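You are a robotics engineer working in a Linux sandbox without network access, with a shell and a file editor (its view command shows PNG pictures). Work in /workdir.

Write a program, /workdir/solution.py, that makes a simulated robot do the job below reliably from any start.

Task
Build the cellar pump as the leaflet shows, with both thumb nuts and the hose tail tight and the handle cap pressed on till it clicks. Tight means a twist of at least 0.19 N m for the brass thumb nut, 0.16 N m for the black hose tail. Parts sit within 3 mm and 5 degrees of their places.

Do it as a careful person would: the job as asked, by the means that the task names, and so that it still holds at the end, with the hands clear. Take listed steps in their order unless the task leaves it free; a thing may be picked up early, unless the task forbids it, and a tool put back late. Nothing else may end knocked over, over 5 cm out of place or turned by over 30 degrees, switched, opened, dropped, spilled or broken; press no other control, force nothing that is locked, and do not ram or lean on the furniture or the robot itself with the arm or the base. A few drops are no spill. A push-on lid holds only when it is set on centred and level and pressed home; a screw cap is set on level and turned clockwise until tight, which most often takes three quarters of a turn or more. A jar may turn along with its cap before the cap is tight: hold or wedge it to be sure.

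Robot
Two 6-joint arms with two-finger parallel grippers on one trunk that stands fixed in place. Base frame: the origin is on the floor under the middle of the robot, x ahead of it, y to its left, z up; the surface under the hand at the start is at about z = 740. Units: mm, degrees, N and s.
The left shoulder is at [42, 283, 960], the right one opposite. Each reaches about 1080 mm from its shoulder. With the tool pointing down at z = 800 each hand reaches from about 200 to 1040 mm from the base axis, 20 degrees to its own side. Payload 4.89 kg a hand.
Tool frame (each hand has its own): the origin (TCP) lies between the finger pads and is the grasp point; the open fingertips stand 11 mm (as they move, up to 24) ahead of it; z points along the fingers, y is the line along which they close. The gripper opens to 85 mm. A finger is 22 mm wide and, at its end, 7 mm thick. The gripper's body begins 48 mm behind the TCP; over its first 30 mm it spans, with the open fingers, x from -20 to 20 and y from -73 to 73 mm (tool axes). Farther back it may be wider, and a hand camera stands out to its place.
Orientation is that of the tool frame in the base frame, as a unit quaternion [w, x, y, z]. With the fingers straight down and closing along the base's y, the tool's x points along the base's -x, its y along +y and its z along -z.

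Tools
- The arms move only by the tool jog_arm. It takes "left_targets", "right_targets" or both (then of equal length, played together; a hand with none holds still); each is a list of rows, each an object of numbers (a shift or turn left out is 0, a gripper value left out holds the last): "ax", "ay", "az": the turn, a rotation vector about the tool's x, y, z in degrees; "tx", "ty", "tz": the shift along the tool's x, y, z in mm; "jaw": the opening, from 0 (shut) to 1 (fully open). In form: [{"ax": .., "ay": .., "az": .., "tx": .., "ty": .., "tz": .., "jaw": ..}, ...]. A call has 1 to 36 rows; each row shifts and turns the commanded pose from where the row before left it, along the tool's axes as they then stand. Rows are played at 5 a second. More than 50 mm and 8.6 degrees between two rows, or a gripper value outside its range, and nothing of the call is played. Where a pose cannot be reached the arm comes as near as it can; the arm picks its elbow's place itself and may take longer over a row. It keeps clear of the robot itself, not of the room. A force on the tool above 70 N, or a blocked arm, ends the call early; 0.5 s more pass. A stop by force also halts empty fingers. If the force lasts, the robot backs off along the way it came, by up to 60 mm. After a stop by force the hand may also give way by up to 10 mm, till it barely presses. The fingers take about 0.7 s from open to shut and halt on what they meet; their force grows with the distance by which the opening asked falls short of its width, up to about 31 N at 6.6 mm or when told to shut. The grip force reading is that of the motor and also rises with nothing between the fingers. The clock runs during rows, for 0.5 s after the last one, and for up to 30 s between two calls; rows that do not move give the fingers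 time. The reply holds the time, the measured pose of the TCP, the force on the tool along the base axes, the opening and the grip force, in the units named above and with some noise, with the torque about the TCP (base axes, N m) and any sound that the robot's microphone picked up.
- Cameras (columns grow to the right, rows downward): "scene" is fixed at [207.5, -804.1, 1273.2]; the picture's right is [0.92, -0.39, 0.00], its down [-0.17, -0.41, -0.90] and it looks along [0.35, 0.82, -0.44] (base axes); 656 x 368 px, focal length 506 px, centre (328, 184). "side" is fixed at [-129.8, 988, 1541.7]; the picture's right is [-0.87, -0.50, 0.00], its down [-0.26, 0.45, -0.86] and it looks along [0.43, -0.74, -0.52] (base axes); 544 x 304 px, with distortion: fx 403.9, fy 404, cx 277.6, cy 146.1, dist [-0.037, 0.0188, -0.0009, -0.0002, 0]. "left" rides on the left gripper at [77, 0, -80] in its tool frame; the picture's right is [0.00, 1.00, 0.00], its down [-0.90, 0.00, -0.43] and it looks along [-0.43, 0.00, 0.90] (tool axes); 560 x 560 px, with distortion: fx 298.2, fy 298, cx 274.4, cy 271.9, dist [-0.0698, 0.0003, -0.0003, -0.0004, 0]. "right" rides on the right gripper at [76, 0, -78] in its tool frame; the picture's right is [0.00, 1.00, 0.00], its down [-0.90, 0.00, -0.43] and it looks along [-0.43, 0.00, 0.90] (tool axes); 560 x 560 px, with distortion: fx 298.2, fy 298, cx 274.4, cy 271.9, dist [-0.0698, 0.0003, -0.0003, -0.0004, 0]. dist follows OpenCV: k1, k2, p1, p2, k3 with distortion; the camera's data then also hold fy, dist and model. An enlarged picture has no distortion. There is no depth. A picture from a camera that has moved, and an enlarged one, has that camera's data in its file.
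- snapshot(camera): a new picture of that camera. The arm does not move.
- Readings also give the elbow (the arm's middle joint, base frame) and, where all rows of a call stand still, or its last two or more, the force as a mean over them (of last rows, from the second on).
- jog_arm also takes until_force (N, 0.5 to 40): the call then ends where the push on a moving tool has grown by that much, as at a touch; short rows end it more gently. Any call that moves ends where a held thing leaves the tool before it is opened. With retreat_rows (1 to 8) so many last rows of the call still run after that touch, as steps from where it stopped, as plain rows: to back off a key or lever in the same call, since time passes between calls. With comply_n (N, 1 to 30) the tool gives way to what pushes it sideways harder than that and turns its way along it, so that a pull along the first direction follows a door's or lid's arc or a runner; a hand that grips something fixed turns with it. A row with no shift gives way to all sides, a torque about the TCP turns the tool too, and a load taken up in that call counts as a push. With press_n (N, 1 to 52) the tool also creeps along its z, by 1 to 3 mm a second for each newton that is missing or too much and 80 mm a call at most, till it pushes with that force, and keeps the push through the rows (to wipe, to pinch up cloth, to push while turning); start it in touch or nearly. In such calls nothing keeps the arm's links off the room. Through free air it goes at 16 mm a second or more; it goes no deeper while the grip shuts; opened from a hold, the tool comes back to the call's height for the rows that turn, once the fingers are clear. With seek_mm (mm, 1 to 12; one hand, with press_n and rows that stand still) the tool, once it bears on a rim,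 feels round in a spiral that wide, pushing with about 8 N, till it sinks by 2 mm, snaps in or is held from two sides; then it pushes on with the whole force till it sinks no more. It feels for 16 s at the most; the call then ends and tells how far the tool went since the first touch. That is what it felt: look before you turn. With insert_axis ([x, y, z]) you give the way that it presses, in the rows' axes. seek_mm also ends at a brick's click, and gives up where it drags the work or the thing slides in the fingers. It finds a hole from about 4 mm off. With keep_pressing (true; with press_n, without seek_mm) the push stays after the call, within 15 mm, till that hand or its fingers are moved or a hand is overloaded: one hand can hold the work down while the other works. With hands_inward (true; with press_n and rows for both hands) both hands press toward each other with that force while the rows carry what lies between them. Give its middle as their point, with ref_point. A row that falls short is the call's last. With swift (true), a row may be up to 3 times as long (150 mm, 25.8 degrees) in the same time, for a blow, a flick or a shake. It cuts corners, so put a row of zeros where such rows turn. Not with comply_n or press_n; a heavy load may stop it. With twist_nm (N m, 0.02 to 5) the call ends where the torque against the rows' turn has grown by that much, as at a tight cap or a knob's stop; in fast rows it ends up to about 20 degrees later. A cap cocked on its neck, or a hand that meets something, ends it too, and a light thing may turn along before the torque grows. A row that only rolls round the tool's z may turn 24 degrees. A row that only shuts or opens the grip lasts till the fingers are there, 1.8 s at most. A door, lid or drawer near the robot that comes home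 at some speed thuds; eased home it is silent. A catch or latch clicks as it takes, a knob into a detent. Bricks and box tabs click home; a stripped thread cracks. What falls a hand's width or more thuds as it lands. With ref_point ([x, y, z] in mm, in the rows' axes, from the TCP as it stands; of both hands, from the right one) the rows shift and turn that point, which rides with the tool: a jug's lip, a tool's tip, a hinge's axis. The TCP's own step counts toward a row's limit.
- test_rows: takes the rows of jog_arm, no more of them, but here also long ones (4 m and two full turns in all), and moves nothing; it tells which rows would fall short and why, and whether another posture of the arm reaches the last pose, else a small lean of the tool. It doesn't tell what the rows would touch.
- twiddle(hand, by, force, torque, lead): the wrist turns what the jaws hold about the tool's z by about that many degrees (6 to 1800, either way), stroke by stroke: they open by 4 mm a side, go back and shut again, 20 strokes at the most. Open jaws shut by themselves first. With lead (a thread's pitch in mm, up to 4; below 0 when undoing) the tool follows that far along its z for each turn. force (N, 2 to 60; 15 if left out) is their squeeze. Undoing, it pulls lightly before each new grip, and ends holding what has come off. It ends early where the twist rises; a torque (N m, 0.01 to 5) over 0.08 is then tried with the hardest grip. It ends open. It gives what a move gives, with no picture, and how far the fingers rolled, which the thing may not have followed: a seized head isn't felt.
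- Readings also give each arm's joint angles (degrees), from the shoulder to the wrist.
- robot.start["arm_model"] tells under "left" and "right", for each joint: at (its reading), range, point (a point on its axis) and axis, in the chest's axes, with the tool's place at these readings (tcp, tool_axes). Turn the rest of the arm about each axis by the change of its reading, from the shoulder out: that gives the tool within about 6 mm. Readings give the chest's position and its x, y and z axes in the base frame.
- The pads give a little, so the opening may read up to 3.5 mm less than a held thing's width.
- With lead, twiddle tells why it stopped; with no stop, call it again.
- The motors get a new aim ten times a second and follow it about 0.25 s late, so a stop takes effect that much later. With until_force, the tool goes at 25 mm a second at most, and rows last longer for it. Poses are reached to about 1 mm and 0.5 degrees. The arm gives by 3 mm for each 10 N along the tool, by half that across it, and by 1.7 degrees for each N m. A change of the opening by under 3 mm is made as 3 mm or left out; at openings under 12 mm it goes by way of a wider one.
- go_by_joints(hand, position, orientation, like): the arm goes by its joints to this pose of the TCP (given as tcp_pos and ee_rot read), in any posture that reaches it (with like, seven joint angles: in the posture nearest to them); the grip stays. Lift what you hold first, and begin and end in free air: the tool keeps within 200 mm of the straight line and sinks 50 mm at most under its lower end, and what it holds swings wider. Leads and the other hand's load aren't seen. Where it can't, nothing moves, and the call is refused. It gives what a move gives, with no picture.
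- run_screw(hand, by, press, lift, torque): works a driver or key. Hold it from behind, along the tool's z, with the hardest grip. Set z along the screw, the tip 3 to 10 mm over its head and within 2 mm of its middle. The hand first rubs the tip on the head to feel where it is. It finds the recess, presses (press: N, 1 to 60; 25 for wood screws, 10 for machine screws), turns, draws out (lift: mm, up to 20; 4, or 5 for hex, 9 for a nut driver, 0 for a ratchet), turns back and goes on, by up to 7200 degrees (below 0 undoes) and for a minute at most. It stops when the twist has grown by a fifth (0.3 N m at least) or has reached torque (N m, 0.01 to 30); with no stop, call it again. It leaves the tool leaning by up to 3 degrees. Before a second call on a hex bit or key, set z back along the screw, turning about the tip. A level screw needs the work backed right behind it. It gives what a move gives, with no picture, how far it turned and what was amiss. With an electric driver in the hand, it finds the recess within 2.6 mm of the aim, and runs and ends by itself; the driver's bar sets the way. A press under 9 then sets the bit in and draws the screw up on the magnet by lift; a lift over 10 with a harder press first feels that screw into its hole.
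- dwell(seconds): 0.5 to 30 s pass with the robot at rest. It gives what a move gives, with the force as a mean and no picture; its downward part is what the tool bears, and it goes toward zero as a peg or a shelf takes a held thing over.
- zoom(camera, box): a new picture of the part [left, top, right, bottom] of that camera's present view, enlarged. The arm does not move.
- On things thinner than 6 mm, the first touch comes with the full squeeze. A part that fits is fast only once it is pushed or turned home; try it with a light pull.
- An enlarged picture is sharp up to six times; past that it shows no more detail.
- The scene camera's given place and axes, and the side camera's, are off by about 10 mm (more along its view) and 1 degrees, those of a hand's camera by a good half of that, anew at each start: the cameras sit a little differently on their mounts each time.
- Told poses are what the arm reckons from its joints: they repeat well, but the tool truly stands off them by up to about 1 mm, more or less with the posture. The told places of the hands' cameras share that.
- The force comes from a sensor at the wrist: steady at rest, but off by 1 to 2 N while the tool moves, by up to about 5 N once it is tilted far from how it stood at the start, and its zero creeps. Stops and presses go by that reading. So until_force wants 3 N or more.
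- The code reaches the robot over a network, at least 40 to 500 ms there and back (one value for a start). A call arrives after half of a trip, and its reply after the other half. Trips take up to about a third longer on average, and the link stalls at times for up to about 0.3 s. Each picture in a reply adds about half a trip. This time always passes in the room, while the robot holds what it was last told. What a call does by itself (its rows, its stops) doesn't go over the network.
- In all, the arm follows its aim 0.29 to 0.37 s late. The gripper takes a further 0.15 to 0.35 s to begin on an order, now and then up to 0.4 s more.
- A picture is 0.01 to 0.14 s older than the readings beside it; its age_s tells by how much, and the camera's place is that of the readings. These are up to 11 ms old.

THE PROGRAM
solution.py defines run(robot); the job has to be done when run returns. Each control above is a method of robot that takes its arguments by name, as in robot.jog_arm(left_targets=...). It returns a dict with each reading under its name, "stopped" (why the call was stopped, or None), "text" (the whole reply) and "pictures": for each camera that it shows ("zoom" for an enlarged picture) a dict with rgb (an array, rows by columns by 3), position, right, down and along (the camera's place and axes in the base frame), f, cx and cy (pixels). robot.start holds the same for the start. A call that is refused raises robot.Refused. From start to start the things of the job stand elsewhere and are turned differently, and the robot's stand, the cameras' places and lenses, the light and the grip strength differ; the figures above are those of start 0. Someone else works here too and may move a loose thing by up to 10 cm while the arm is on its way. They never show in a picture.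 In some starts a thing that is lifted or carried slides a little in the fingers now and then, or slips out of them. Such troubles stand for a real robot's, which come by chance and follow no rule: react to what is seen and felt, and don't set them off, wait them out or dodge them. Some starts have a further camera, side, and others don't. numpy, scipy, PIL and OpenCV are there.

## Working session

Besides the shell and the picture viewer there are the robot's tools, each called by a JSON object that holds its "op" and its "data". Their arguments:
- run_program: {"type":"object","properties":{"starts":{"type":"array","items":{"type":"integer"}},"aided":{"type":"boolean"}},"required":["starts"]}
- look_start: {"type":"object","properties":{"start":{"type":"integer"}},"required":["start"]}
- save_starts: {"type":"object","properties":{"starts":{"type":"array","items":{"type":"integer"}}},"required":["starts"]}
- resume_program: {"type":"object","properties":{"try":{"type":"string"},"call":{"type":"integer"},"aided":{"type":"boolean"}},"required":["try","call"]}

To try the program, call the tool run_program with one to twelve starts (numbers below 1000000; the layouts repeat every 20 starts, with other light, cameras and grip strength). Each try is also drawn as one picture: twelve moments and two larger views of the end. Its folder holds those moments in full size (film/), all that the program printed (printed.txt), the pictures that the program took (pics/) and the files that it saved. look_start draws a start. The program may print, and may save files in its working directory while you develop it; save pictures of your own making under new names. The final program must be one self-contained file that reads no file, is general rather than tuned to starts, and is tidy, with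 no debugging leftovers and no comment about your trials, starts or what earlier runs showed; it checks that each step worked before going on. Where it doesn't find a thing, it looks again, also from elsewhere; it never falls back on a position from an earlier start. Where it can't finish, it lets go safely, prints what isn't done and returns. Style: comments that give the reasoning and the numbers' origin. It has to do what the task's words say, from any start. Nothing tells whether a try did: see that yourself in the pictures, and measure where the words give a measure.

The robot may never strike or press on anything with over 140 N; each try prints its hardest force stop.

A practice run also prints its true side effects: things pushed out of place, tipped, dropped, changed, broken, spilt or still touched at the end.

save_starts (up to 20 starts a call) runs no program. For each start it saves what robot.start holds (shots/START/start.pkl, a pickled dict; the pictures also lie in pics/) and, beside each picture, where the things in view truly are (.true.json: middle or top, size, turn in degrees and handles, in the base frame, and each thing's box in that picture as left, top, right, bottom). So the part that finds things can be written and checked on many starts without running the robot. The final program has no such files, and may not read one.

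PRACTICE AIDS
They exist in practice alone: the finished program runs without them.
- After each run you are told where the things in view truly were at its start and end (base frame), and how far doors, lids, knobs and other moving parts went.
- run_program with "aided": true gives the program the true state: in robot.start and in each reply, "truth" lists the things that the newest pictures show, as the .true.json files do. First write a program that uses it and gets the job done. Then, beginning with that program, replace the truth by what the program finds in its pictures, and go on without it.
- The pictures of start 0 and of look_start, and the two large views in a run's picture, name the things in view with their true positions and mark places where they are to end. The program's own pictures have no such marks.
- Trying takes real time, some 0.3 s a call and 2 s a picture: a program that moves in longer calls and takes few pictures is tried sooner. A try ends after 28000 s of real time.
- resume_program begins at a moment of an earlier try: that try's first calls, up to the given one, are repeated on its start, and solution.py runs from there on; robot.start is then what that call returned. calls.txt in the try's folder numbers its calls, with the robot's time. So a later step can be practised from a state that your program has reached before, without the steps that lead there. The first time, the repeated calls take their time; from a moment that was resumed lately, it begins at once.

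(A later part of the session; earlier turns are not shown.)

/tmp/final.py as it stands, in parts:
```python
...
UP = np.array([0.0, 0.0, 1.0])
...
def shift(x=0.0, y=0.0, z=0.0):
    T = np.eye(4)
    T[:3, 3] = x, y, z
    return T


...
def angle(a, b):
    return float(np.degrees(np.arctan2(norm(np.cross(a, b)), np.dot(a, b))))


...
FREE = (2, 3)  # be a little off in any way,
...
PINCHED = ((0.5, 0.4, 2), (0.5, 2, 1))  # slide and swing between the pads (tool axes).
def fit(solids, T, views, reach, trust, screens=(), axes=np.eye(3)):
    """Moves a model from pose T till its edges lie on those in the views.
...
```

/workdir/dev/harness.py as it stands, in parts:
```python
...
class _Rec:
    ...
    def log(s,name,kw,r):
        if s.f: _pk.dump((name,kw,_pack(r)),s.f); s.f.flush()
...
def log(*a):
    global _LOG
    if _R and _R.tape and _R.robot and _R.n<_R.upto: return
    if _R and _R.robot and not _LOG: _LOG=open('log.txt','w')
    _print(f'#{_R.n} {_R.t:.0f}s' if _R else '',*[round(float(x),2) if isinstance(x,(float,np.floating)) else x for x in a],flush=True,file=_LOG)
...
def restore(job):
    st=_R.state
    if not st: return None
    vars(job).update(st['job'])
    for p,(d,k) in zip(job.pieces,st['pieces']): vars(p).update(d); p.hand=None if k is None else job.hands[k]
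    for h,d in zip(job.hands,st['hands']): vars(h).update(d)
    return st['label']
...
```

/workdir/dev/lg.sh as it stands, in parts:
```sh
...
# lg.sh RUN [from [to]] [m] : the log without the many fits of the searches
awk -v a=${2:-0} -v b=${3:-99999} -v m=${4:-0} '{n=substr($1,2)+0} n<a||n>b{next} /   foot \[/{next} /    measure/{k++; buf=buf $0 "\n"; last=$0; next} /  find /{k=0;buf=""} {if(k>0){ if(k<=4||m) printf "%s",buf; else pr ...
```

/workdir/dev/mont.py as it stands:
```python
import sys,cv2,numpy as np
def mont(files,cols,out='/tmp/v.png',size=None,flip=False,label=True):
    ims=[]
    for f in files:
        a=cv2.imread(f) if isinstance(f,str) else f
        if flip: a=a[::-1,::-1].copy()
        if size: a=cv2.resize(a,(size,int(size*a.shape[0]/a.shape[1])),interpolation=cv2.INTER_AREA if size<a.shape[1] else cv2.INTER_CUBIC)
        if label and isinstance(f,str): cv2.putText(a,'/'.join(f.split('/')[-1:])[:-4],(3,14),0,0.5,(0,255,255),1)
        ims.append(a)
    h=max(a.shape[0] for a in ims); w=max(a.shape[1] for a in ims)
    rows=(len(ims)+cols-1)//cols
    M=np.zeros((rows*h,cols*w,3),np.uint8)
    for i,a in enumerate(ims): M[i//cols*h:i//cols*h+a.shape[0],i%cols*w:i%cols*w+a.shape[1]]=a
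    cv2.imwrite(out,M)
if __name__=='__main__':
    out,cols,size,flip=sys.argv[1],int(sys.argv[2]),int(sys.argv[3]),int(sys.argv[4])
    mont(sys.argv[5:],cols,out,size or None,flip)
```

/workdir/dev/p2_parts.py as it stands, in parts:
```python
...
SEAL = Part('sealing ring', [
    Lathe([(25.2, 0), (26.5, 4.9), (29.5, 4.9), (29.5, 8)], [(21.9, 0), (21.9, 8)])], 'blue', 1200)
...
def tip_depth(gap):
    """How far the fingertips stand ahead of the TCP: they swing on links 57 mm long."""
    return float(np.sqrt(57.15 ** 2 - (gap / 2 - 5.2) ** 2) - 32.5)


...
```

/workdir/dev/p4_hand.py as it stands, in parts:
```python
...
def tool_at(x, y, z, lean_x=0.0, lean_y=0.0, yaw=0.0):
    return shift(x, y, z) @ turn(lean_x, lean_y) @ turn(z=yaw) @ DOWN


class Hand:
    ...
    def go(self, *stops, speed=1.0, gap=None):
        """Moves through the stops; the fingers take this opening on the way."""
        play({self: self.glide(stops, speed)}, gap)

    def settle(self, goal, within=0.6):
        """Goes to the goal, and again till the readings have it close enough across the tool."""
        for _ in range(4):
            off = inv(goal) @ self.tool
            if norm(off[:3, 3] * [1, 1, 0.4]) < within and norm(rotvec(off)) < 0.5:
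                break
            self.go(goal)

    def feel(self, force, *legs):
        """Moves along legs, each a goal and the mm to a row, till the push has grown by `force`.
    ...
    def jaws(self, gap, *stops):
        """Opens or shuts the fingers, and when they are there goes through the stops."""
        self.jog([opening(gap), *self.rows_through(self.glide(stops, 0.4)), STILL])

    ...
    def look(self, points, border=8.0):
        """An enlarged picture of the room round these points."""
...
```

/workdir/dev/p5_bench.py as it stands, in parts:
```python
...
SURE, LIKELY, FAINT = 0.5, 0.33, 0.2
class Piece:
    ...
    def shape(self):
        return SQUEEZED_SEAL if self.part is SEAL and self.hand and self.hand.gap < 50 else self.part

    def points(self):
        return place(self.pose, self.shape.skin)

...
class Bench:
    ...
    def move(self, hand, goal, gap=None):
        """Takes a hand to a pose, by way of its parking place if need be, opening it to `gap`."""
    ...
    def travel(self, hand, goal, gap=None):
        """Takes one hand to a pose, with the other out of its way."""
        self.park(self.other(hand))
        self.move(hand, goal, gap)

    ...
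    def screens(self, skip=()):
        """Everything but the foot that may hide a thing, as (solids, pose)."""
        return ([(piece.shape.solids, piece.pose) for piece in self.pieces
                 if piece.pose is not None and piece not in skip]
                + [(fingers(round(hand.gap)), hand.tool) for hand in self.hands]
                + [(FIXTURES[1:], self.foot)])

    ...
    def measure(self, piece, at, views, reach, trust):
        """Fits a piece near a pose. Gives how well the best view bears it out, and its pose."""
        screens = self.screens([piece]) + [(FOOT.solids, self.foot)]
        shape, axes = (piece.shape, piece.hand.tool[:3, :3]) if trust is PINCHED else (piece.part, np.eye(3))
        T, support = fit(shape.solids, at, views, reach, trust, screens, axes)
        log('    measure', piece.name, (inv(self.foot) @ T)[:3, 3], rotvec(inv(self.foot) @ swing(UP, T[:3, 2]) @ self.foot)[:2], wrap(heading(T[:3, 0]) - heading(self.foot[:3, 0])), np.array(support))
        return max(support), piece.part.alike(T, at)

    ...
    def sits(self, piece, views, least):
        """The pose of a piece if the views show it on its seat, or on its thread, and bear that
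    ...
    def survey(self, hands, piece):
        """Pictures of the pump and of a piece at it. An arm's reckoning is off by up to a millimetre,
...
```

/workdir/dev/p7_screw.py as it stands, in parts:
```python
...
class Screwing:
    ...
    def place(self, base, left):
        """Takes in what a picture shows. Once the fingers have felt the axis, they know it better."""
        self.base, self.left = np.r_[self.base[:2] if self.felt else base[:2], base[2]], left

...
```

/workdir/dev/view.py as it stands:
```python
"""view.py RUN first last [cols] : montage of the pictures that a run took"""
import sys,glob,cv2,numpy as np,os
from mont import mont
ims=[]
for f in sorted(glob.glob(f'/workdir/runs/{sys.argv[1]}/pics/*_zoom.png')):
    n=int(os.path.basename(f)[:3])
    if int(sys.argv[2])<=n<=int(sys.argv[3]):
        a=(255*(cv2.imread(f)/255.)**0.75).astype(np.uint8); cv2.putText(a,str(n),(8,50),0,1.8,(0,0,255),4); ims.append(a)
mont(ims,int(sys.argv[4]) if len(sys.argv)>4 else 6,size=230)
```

View /tmp/v.png

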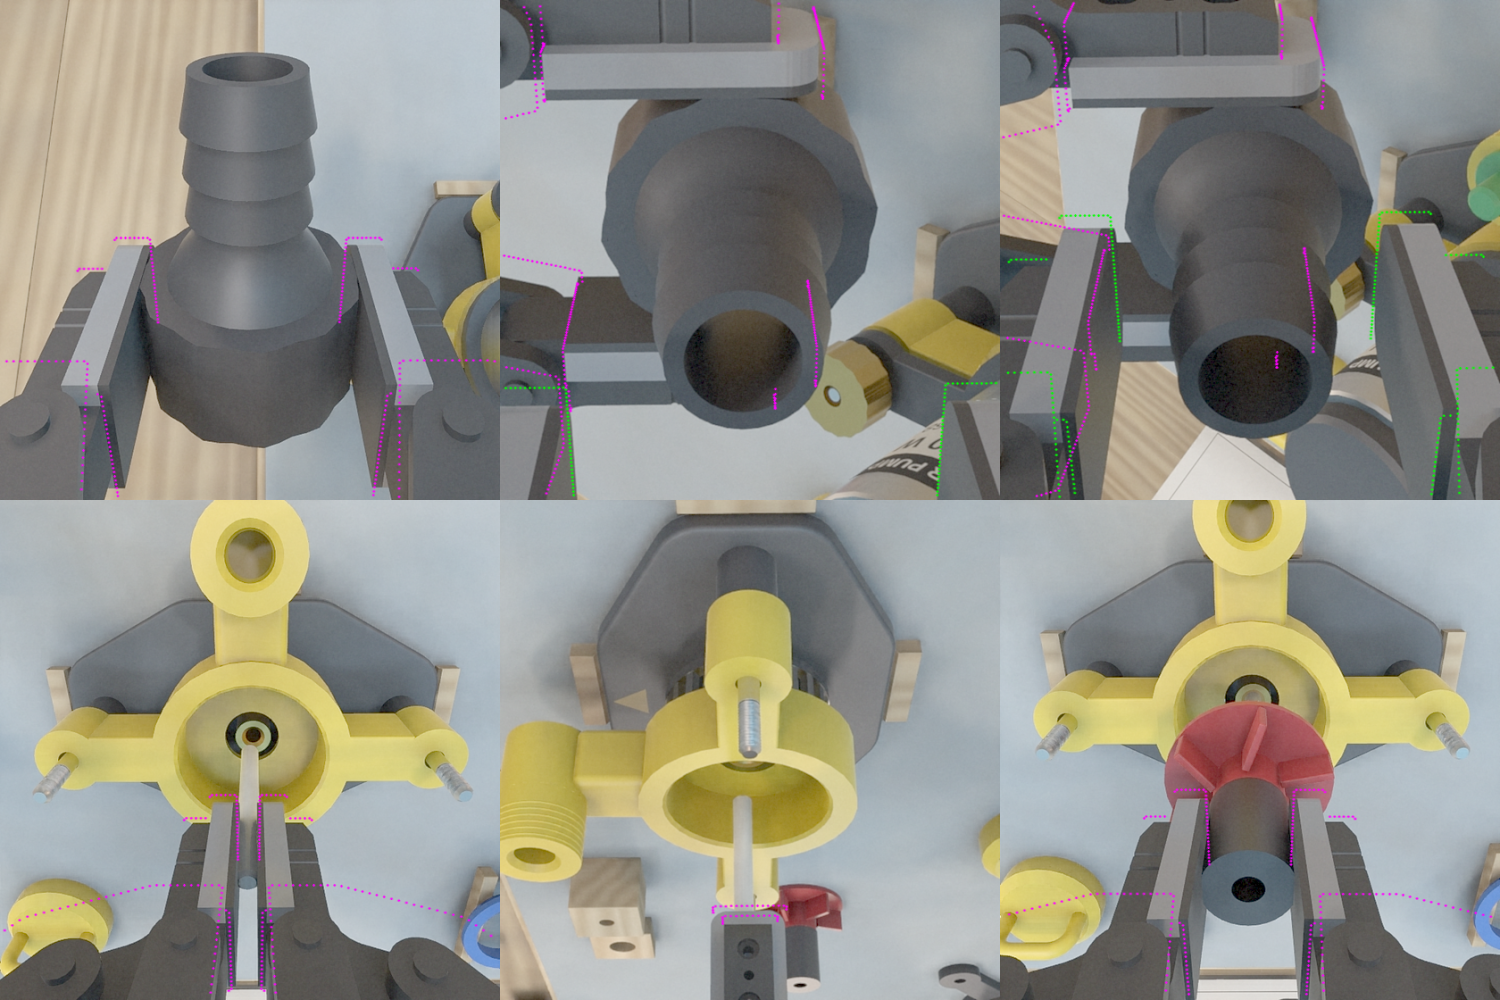

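```bash
cd /workdir/dev; cat > y_inside.py <<'E'
NAMES={'sealing ring':'blue sealing ring','impeller':'red impeller'}
def things(r):
    t=r.get('truth',[]); return t['things'] if isinstance(t,dict) else t
def show(robot,name,tag=''):
    for t in things(robot.last):
        if t['name']==NAMES.get(name,name): log('   TRUTH',tag,{k:v for k,v in t.items() if k not in('box','size','name')}); return t
_Job=Job
class Job(_Job):
    def build(s):
        restore(s); hand=s.hands[1]; seal=s.steps[4]; R=s.robot
        def st(tag): log(tag,hand.tool[:3,3],'gap',hand.gap,'sq',hand.squeeze,hand.force); show(R,seal.name)
        at=seal.rest; c=at[:3,3]
        s.travel(hand,tool_at(c[0],c[1],c[2]+140),14)
        view=hand.look(seal.points(),25); sup,at=s.measure(seal,at,[view],3.0,FREE)
        c=at[:3,3]; hand.go(tool_at(c[0],c[1],c[2]+8+tip_depth(14)+12),speed=.5)
        near=hand.look(place(at,SEAL.skin)); sup,at=s.measure(seal,at,[view,near],1.5,FREE); c=at[:3,3]; st('over'); log(c)
        hand.settle(tool_at(c[0],c[1],c[2]+8+tip_depth(14)+3),.45)
        log(hand.feel(4,(tool_at(c[0],c[1],c[2]-3+tip_depth(14)),1.0))); st('bears')
        hand.go(tool_at(c[0],c[1],c[2]+2.5+tip_depth(23))); st('in')
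        for g in (19,22.5,26,30):
            hand.jaws(g); st(f'jaws {g}')
        hand.look(place(at,SEAL.skin))
        seal.hand=hand; seal.grasp=inv(hand.tool)@at; seal.span=hand.gap; seal.rest=None
        hand.go(shift(z=40)@hand.aim,speed=.4); st('lifted'); hand.look(place(seal.pose,SEAL.skin))
        seat=s.foot@seal.seat
        for k,off in enumerate(((0,0),(0,0),(1.5,0),(0,.8))):
            home=tool_at(*seat[:3,3]+UP*(2.5+tip_depth(23)),yaw=0)
            if not k: s.move(hand,shift(z=45)@home)
            st('over pump')
            views,offset=s.survey([hand],seal)
            T,sup=fit(SEAL.solids,offset@seal.pose,views,2.0,PINCHED,s.screens([seal]),hand.tool[:3,:3]); log('in hand',sup,(inv(offset@hand.tool)@T)[:3,3],angle(T[:3,2],UP))
            home=shift(*off)@inv(offset)@home
            hand.settle(shift(z=34)@home,.45)
            log(hand.feel(6,(shift(z=-3)@home,2)),hand.tool[:3,3]-home[:3,3]); st('lowered'); show(R,'impeller')
            hand.jaws(20.5); st('closed'); hand.look(place(seat,SEAL.skin))
            hand.go(shift(z=45)@home,speed=.3); st('up'); show(R,'impeller')
            seal.hand=None; seal.rest=seat; log('sits',s.sits(seal,s.survey([hand],seal)[0],LIKELY) is not None); seal.rest=None
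            if k<3:
                home=shift(*-np.array(off))@home
                hand.settle(shift(z=34)@home,.45); log(hand.feel(4,(home,2)),hand.tool[:3,3]-home[:3,3]); hand.jaws(28); st('regrip')
                hand.go(shift(z=45)@home,speed=.3); seal.hand=hand; show(R,'impeller')
    def leave(s): pass
E
sed -i 's/return SQUEEZED_SEAL if self.part is SEAL and self.hand and self.hand.gap < 50 else self.part/return SQUEEZED_SEAL if self.part is SEAL and self.hand and 32 < self.hand.gap < 50 else self.part/' p5_bench.py
cd ..; python3 dev/build.py resume 036_start64 3
```

```text
resume at 036_start64 call 95
2188 lines
```

{"op": "resume_program", "data": {"try": "036_start64", "call": 95, "aided": true}}

```text
start 64: the program ran to its end; ended at 333 s after 61 calls; force stops 0; side effects: none; picture: runs/037_start64/film.png
truly, at the start (base frame, mm): slotted strainer ring middle [548.0, 177.0, 762.0], turned -96.0 degrees; yellow pump casing middle [754.0, 271.0, 774.0], turned -178.0 degrees; white ceramic shaft middle [595.0, -145.0, 785.0], turned -90.0 degrees; red impeller middle [674.0, -124.0, 773.0], turned 159.0 degrees; blue sealing ring middle [793.0, 155.0, 765.0], turned -90.0 degrees; pump motor middle [830.0, -314.0, 796.0], turned -111.0 degrees; green valve poppet middle [549.0, -205.0, 766.0], turned -156.0 degrees; brass thumb nut middle [831.0, 58.0, 760.0], turned -155.0 degrees; brass thumb nut middle [800.0, -27.0, 760.0], turned -90.0 degrees; black hose tail middle [638.0, -232.0, 769.0], turned -172.0 degrees; yellow handle cap middle [831.0, -141.0, 774.0], turned 95.0 degrees; pump foot middle [660.0, 5.0, 791.0], turned -90.0 degrees; pump work board middle [700.0, 5.0, 759.0], turned -90.0 degrees
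truly, at the end (base frame, mm): slotted strainer ring middle [660.0, 4.0, 772.0], turned -66.0 degrees; yellow pump casing middle [636.0, 4.0, 804.0], turned -90.0 degrees; white ceramic shaft middle [660.0, 6.0, 799.0], turned -55.0 degrees; red impeller middle [660.0, 6.0, 807.0], turned 144.0 degrees; blue sealing ring middle [661.0, 4.0, 805.0], turned -90.0 degrees; pump motor middle [830.0, -314.0, 796.0], turned -112.0 degrees; green valve poppet middle [549.0, -205.0, 766.0], turned -156.0 degrees; brass thumb nut middle [831.0, 58.0, 760.0], turned -155.0 degrees; brass thumb nut middle [800.0, -27.0, 760.0], turned -90.0 degrees; black hose tail middle [638.0, -237.0, 769.0], turned -128.0 degrees; yellow handle cap middle [831.0, -141.0, 774.0], turned 95.0 degrees; pump foot middle [660.0, 5.0, 791.0], turned -90.0 degrees; pump work board middle [700.0, 5.0, 759.0], turned -90.0 degrees; pump leaflet middle [972.0, 5.0, 873.0], turned -90.0 degrees
Not done: sealing ring, motor, thumb nut, thumb nut, valve poppet, hose tail, handle cap.
sim 332 cpu 4 calls 156
```

```bash
cd /workdir; sed 's/np.float64//g' runs/037_start64/log.txt | cut -c1-200 | grep -v "measure"; cd dev; python3 view.py 037_start64 0 999 5
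```

```text
#100 233s over [794.  154.3 805.4] gap 14.4 sq 0.2 [ 0.3 -0.1  0.2]
#100 233s    TRUTH  {'centre': [793.0, 155.0, 765.0], 'yaw': -90.0, 'tilt': 0, 'foot_top_z': [761.0, 769.0]}
#100 233s [792.98 154.52 760.3 ]
#102 239s False
#102 239s bears [793.5 154.7 784. ] gap 14.4 sq 0.0 [0.8 0.3 2.9]
#102 239s    TRUTH  {'centre': [793.0, 155.0, 765.0], 'yaw': -90.0, 'tilt': 0, 'foot_top_z': [761.0, 769.0]}
#103 240s in [792.9 154.6 787.2] gap 14.4 sq 0.1 [ 0.1  0.2 -0.1]
#103 240s    TRUTH  {'centre': [793.0, 155.0, 765.0], 'yaw': -90.0, 'tilt': 0, 'foot_top_z': [761.0, 769.0]}
#104 241s jaws 19 [792.9 154.6 787.3] gap 19.5 sq 0.0 [0.4 0.3 0.2]
#104 241s    TRUTH  {'centre': [793.0, 155.0, 765.0], 'yaw': -90.0, 'tilt': 0, 'foot_top_z': [761.0, 769.0]}
#105 243s jaws 22.5 [792.9 154.6 787.3] gap 22.4 sq 0.1 [0.2 0.3 0.1]
#105 243s    TRUTH  {'centre': [793.0, 155.0, 765.0], 'yaw': -90.0, 'tilt': 0, 'foot_top_z': [761.0, 769.0]}
#106 244s jaws 26 [792.9 154.6 787.3] gap 25.9 sq 0.1 [0.4 0.3 0.4]
#106 244s    TRUTH  {'centre': [793.0, 155.0, 765.0], 'yaw': -90.0, 'tilt': 0, 'foot_top_z': [761.0, 769.0]}
#107 246s jaws 30 [792.8 154.6 787.4] gap 30.1 sq 0.0 [0.3 0.4 0.1]
#107 246s    TRUTH  {'centre': [793.0, 155.0, 765.0], 'yaw': -90.0, 'tilt': 1, 'foot_top_z': [761.0, 770.0]}
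#109 248s lifted [793.2 154.9 827.1] gap 30.1 sq 0.1 [-0.1  0.2 -0.3]
#109 248s    TRUTH  {'centre': [793.0, 155.0, 805.0], 'yaw': -90.0, 'tilt': 1, 'foot_top_z': [800.0, 810.0]}
#111 252s over pump [660.9   5.  874. ] gap 30.1 sq 0.0 [0.  0.2 0.1]
#111 252s    TRUTH  {'centre': [661.0, 5.0, 852.0], 'yaw': -89.0, 'tilt': 2, 'foot_top_z': [847.0, 857.0]}
#112 252s     survey left [ 0.   -0.22 -0.65] [-0.04 -0.02  0.15] 0.64
#112 252s in hand [0.7418373850271401] [ 0.05  0.1  26.76] 1.94
#117 263s False [ 0.37 -0.08 -0.75]
#117 263s lowered [660.3   4.5 826.8] gap 30.1 sq 0.0 [0.8 0.8 4.1]
#117 263s    TRUTH  {'centre': [660.0, 5.0, 805.0], 'yaw': -90.0, 'tilt': 0, 'foot_top_z': [801.0, 809.0]}
#117 263s    TRUTH  {'centre': [659.0, 6.0, 807.0], 'yaw': 144.0, 'tilt': 0, 'foot_top_z': [786.0, 829.0]}
#118 265s closed [660.4   4.2 827.2] gap 20.3 sq 0.0 [ 0.4 -0.7  3.3]
#118 265s    TRUTH  {'centre': [660.0, 5.0, 805.0], 'yaw': -90.0, 'tilt': 0, 'foot_top_z': [801.0, 809.0]}
#120 267s up [660.1   4.3 873.4] gap 20.3 sq 0.1 [ 0.2  0.1 -0.5]
#120 267s    TRUTH  {'centre': [660.0, 5.0, 805.0], 'yaw': -90.0, 'tilt': 1, 'foot_top_z': [801.0, 810.0]}
#120 267s    TRUTH  {'centre': [659.0, 5.0, 807.0], 'yaw': 144.0, 'tilt': 0, 'foot_top_z': [786.0, 829.0]}
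#121 267s     survey left [ 0.2  -0.16 -0.69] [-0.01 -0.01  0.13] 0.64
#121 267s   sits sealing ring 0.81 [ 0.09  0.5  -0.29] [ 0.83 -0.02  0.  ]
#121 267s sits True
#125 276s False [-0.03  0.02  0.05]
#126 278s regrip [659.9   4.6 827.6] gap 28.0 sq 0.1 [0.  0.1 0.2]
#126 278s    TRUTH  {'centre': [660.0, 5.0, 805.0], 'yaw': -91.0, 'tilt': 2, 'foot_top_z': [801.0, 810.0]}
#127 280s    TRUTH  {'centre': [660.0, 5.0, 807.0], 'yaw': 144.0, 'tilt': 0, 'foot_top_z': [786.0, 829.0]}
#127 280s over pump [660.1   4.8 872. ] gap 28.0 sq 0.0 [ 0.2  0.  -0.2]
#127 280s    TRUTH  {'centre': [660.0, 5.0, 850.0], 'yaw': -91.0, 'tilt': 2, 'foot_top_z': [845.0, 855.0]}
#128 280s     survey left [-0.17  0.19 -0.85] [-0.06 -0.01  0.2 ] 0.59
#128 280s in hand [0.7767086098642579] [-0.26 -0.32 26.79] 1.97
#130 286s False [ 0.03  0.16 -0.05]
#130 286s lowered [660.4   4.9 827.3] gap 28.0 sq 0.1 [-0.6  0.5  4.9]
#130 286s    TRUTH  {'centre': [660.0, 5.0, 805.0], 'yaw': -91.0, 'tilt': 2, 'foot_top_z': [800.0, 810.0]}
#130 286s    TRUTH  {'centre': [660.0, 5.0, 807.0], 'yaw': 144.0, 'tilt': 0, 'foot_top_z': [786.0, 829.0]}
#131 288s closed [660.7   4.7 827.1] gap 18.9 sq 1.8 [0.2 0.1 3.7]
#131 288s    TRUTH  {'centre': [660.0, 5.0, 805.0], 'yaw': -90.0, 'tilt': 0, 'foot_top_z': [801.0, 809.0]}
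#133 290s up [660.3   4.7 872.5] gap 18.9 sq 2.2 [ 0.3  0.2 -0.8]
#133 290s    TRUTH  {'centre': [660.0, 5.0, 848.0], 'yaw': -90.0, 'tilt': 1, 'foot_top_z': [844.0, 853.0]}
#133 290s    TRUTH  {'centre': [660.0, 5.0, 853.0], 'yaw': 144.0, 'tilt': 1, 'foot_top_z': [831.0, 875.0]}
#134 290s     survey left [ 0.06  0.24 -0.88] [-0.06 -0.01  0.17] 0.52
#134 290s   sits sealing ring 0.15 [-0.61  0.38  1.35] [0.36 0.93 0.  ]
#134 290s sits False
#136 296s False [ 0.03 -0.34  0.15]
#137 298s regrip [660.4   4.4 827.5] gap 27.5 sq 0.0 [0.3 0.1 0.1]
#137 298s    TRUTH  {'centre': [660.0, 5.0, 805.0], 'yaw': -90.0, 'tilt': 1, 'foot_top_z': [801.0, 810.0]}
#138 300s    TRUTH  {'centre': [659.0, 5.0, 807.0], 'yaw': 144.0, 'tilt': 0, 'foot_top_z': [786.0, 829.0]}
#138 300s over pump [660.    4.6 872.5] gap 27.5 sq 0.0 [ 0.6 -0.1 -1. ]
#138 300s    TRUTH  {'centre': [660.0, 5.0, 850.0], 'yaw': -90.0, 'tilt': 1, 'foot_top_z': [846.0, 855.0]}
#139 300s     survey left [-0.06  0.4  -0.75] [-0.07 -0.02  0.23] 0.59
#139 300s in hand [0.7826161975949825] [-0.52  0.1  27.03] 1.06
#141 307s True [ 0.02 -0.43  1.15]
#141 307s lowered [662.1   4.2 828.6] gap 27.5 sq 0.1 [-0.1  0.3  0.8]
#141 307s    TRUTH  {'centre': [662.0, 5.0, 806.0], 'yaw': -89.0, 'tilt': 4, 'foot_top_z': [800.0, 812.0]}
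#141 307s    TRUTH  {'centre': [659.0, 5.0, 807.0], 'yaw': 144.0, 'tilt': 0, 'foot_top_z': [786.0, 829.0]}
#142 308s closed [662.2   4.3 829.1] gap 19.2 sq 3.1 [0.6 0.6 1.9]
#142 308s    TRUTH  {'centre': [661.0, 5.0, 805.0], 'yaw': -90.0, 'tilt': 1, 'foot_top_z': [801.0, 810.0]}
#144 311s up [662.1   5.3 872.4] gap 19.2 sq 3.3 [ 0.1  0.  -0.8]
#144 311s    TRUTH  {'centre': [661.0, 6.0, 846.0], 'yaw': -90.0, 'tilt': 0, 'foot_top_z': [842.0, 851.0]}
#144 311s    TRUTH  {'centre': [659.0, 5.0, 851.0], 'yaw': 144.0, 'tilt': 0, 'foot_top_z': [829.0, 873.0]}
#145 311s     survey left [-0.08  0.45 -0.73] [-0.07 -0.04  0.24] 0.49
#145 311s   sits sealing ring 0.14 [-0.44  0.61  1.03] [0.97 0.75 0.  ]
#145 311s sits False
#147 317s False [0.72 0.17 1.35]
#148 319s regrip [661.2   4.5 827.6] gap 27.5 sq 0.1 [0.9 0.  2.3]
#148 319s    TRUTH  {'centre': [661.0, 5.0, 805.0], 'yaw': -89.0, 'tilt': 0, 'foot_top_z': [801.0, 809.0]}
#149 321s    TRUTH  {'centre': [659.0, 5.0, 807.0], 'yaw': 144.0, 'tilt': 0, 'foot_top_z': [786.0, 829.0]}
#149 321s over pump [660.4   4.5 872.2] gap 27.5 sq 0.0 [ 0.3  0.2 -0.4]
#149 321s    TRUTH  {'centre': [661.0, 5.0, 849.0], 'yaw': -89.0, 'tilt': 0, 'foot_top_z': [845.0, 854.0]}
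#150 321s     survey left [-0.09  0.74 -0.76] [-0.07 -0.02  0.19] 0.56
#150 321s in hand [0.7666950249854384] [-0.39  0.22 27.56] 0.35
#152 328s False [ 0.08 -0.47  0.06]
#152 328s lowered [661.    5.  827.5] gap 28.0 sq 0.0 [-0.1  0.4  4.6]
#152 328s    TRUTH  {'centre': [661.0, 5.0, 805.0], 'yaw': -90.0, 'tilt': 0, 'foot_top_z': [801.0, 809.0]}
#152 328s    TRUTH  {'centre': [659.0, 5.0, 807.0], 'yaw': 144.0, 'tilt': 0, 'foot_top_z': [786.0, 829.0]}
#153 330s closed [660.7   5.4 827.3] gap 20.3 sq 0.0 [-0.2  0.   3.9]
#153 330s    TRUTH  {'centre': [661.0, 4.0, 805.0], 'yaw': -90.0, 'tilt': 0, 'foot_top_z': [801.0, 809.0]}
#155 332s up [660.5   5.4 872.7] gap 20.3 sq 0.0 [0.1 0.1 0.1]
#155 332s    TRUTH  {'centre': [661.0, 4.0, 805.0], 'yaw': -90.0, 'tilt': 1, 'foot_top_z': [801.0, 810.0]}
#155 332s    TRUTH  {'centre': [660.0, 6.0, 807.0], 'yaw': 144.0, 'tilt': 0, 'foot_top_z': [786.0, 829.0]}
#156 332s     survey left [ 0.26  0.09 -0.81] [-0.06  0.03  0.16] 0.6
#156 332s   sits sealing ring 0.82 [ 0.23  0.68 -0.31] [ 0.88 -0.1  -0.  ]
#156 332s sits True
#156 332s PRINT Not done: sealing ring, motor, thumb nut, thumb nut, valve poppet, hose tail, handle cap.
#156 332s PRINT sim 332 cpu 4 calls 156
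```

View /tmp/v.png

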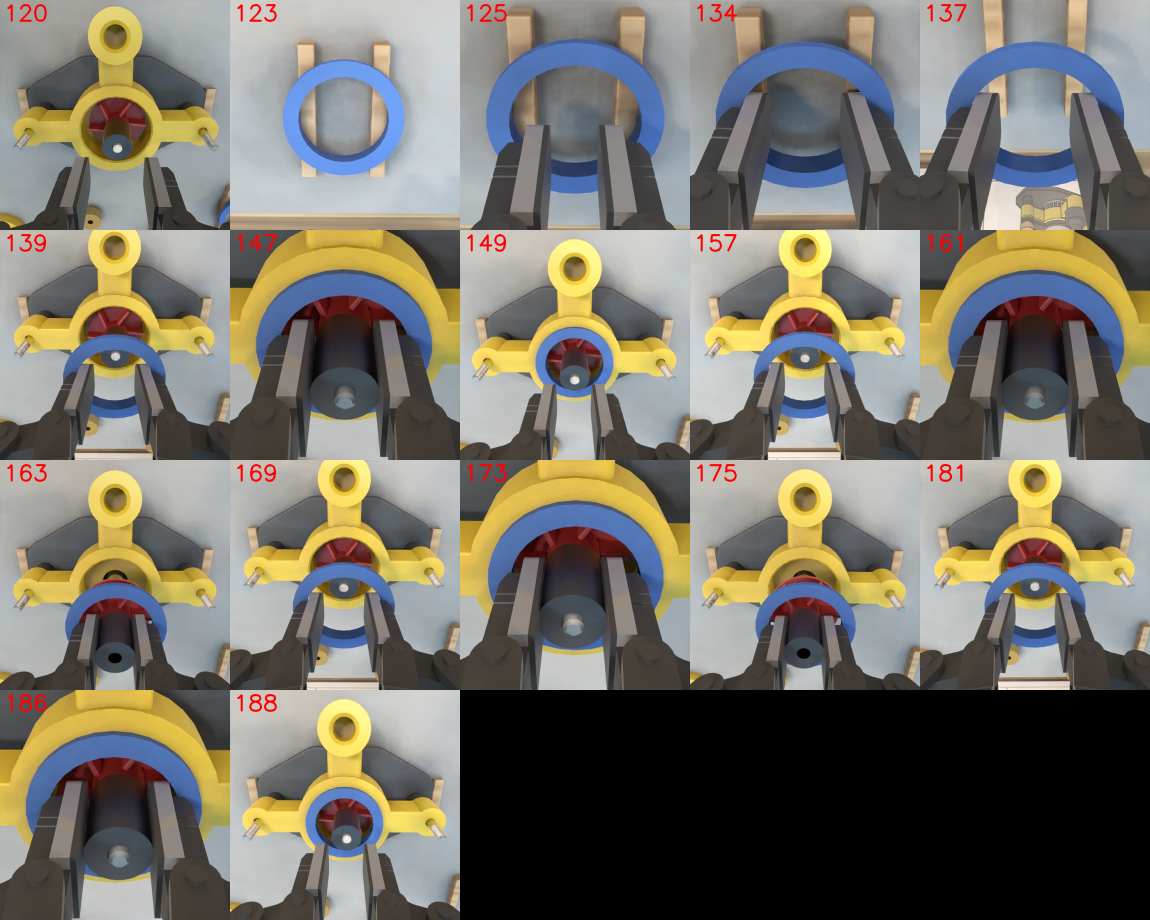

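```bash
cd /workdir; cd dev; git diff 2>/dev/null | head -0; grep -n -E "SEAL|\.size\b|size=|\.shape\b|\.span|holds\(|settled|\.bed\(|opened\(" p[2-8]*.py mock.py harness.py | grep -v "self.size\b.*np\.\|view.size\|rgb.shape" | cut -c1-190
```

```text
p2_parts.py:59:SEAL = Part('sealing ring', [
p2_parts.py:63:SEAL_SQUEEZE = 40.0
p2_parts.py:64:SQUEEZED_SEAL = Part(SEAL.name, [Placed(SEAL.solids, np.diag([1, (SEAL_SQUEEZE + 1) / 59, 1, 1]))], 'blue', 850)
p2_parts.py:122:@lru_cache(maxsize=None)
p2_parts.py:142:@lru_cache(maxsize=None)
p3_vision.py:42:        return ((uv > border) & (uv < self.size - 1 - border)).all(-1)
p3_vision.py:145:@lru_cache(maxsize=None)
p3_vision.py:201:        return (np.clip(v[:, None, None] + steps[:, None], 0, self.size[1] - 1),
p3_vision.py:202:                np.clip(u[:, None, None] + steps, 0, self.size[0] - 1))
p3_vision.py:241:        row, column = np.unravel_index(marks.argmax(), marks.shape)
p4_hand.py:192:    def holds(self, width):
p4_hand.py:214:        side = min(self.lens['rgb'].shape[:2])
p5_bench.py:11:                 size=None, twist=None, pitch=None, wrench=None):
p5_bench.py:17:        self.size = size or width  # its width there when the fingers do not squeeze it
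p5_bench.py:21:        self.wrench = wrench or (tip, self.size)  # where the fingers take it to turn it
p5_bench.py:26:        self.span = None  # the fingers' opening when they had shut on it
p5_bench.py:38:        return SQUEEZED_SEAL if self.part is SEAL and self.hand and 32 < self.hand.gap < 50 else self.part
p5_bench.py:41:        return place(self.pose, self.shape.skin)
p5_bench.py:43:    def opened(self, width):
p5_bench.py:45:        return round(min(85, width + self.size - self.width + 16))
p5_bench.py:63:    seal = Piece(SEAL, (0, 0, 49), 31, -0.5, SEAL_SQUEEZE, 5.0, casing, size=59)
p5_bench.py:125:            points = np.vstack([points, place(piece.grasp, piece.shape.skin)])
p5_bench.py:180:        return ([(piece.shape.solids, piece.pose) for piece in self.pieces
p5_bench.py:193:        shape, axes = (piece.shape, piece.hand.tool[:3, :3]) if trust is PINCHED else (piece.part, np.eye(3))
p6_find.py:66:            sunk = (ground(points, FIXTURES if part is SEAL else FIXTURES[:1]) - points[:, 2]).max()
p6_find.py:115:        if best[1] is not None and part in (POPPET, NUT, SEAL):  # their two ends look much alike
p7_screw.py:69:        if not self.hand.holds(self.width):
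p8_job.py:10:        heights = (0, 1.2) if piece.part is SEAL else (0, 1.5, 3, 4.5)
p8_job.py:37:        rooms = [(distance(giver, place(grip, gripper_skin(piece.opened(width)))).min(), merit, grip)
p8_job.py:49:        points = gripper_skin(round(min(85, piece.size + 8)))
p8_job.py:77:                room = self.room(place(goal @ shift(z=-back), gripper_skin(piece.opened(width))), [piece], room)
p8_job.py:133:        hand.jaws(SEAL_SQUEEZE if piece.part is SEAL else 0)
p8_job.py:135:        if not hand.holds(width):
p8_job.py:141:        if piece.part is SEAL:  # it narrows along the way they shut
p8_job.py:143:        piece.hand, piece.grasp, piece.span = hand, grasp, hand.gap
p8_job.py:150:            top = tool_at(*place(self.foot @ piece.seat, UP * (SEAL.height + tip_depth(44))), yaw=each)
p8_job.py:162:    def settled(self, piece, hands):
p8_job.py:164:        for yaw, gather in ((-90, False), (-45, False), (-90, True), (-45, False)) if piece.part is SEAL else ():
p8_job.py:168:            self.bed(hands[0], piece, yaw, gather)
p8_job.py:191:                self.travel(hand, self.approach(piece, hand, grip), piece.opened(width))
p8_job.py:202:                if self.settled(piece, [hand]):
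p8_job.py:227:        self.move(taker, ready @ shift(z=-70), piece.opened(piece.width))
p8_job.py:247:        points = np.vstack([gripper_skin(piece.opened(hand.gap)), place(piece.grasp, piece.shape.skin)])
p8_job.py:254:        hand.jaws(piece.opened(hand.gap), shift(z=100) @ hand.aim)
p8_job.py:293:        if piece.part is SEAL:
p8_job.py:299:            if not touched and hand.gap > piece.size - 4:
p8_job.py:303:                hand.jaws(piece.size + 4)
p8_job.py:331:                hands = self.watch(hand, place(piece.pose, piece.shape.few * [1, 1, 0.3]))
p8_job.py:369:        hand.jaws(piece.size + 10, shift(z=piece.part.height - piece.tip + 25) @ hand.aim)
p8_job.py:370:        if not self.settled(piece, hands):
p8_job.py:461:                not piece.hand or not piece.hand.holds(piece.span)
mock.py:53:            if q: q.grasp=inv(h.tool)@q.pose; q.hand=h; g=g if q.part is SEAL else w
mock.py:88:                    del s.events['drop']; s.fall(p,p.pose[:3,3]); h.gap=0 if p.part is not SEAL else h.gap; return s.reply('left the tool')
mock.py:100:    out=[p.pose for p in R.w.pieces if p.part.solids is solids or (p.part is SEAL and solids is SQUEEZED_SEAL.solids)]
```

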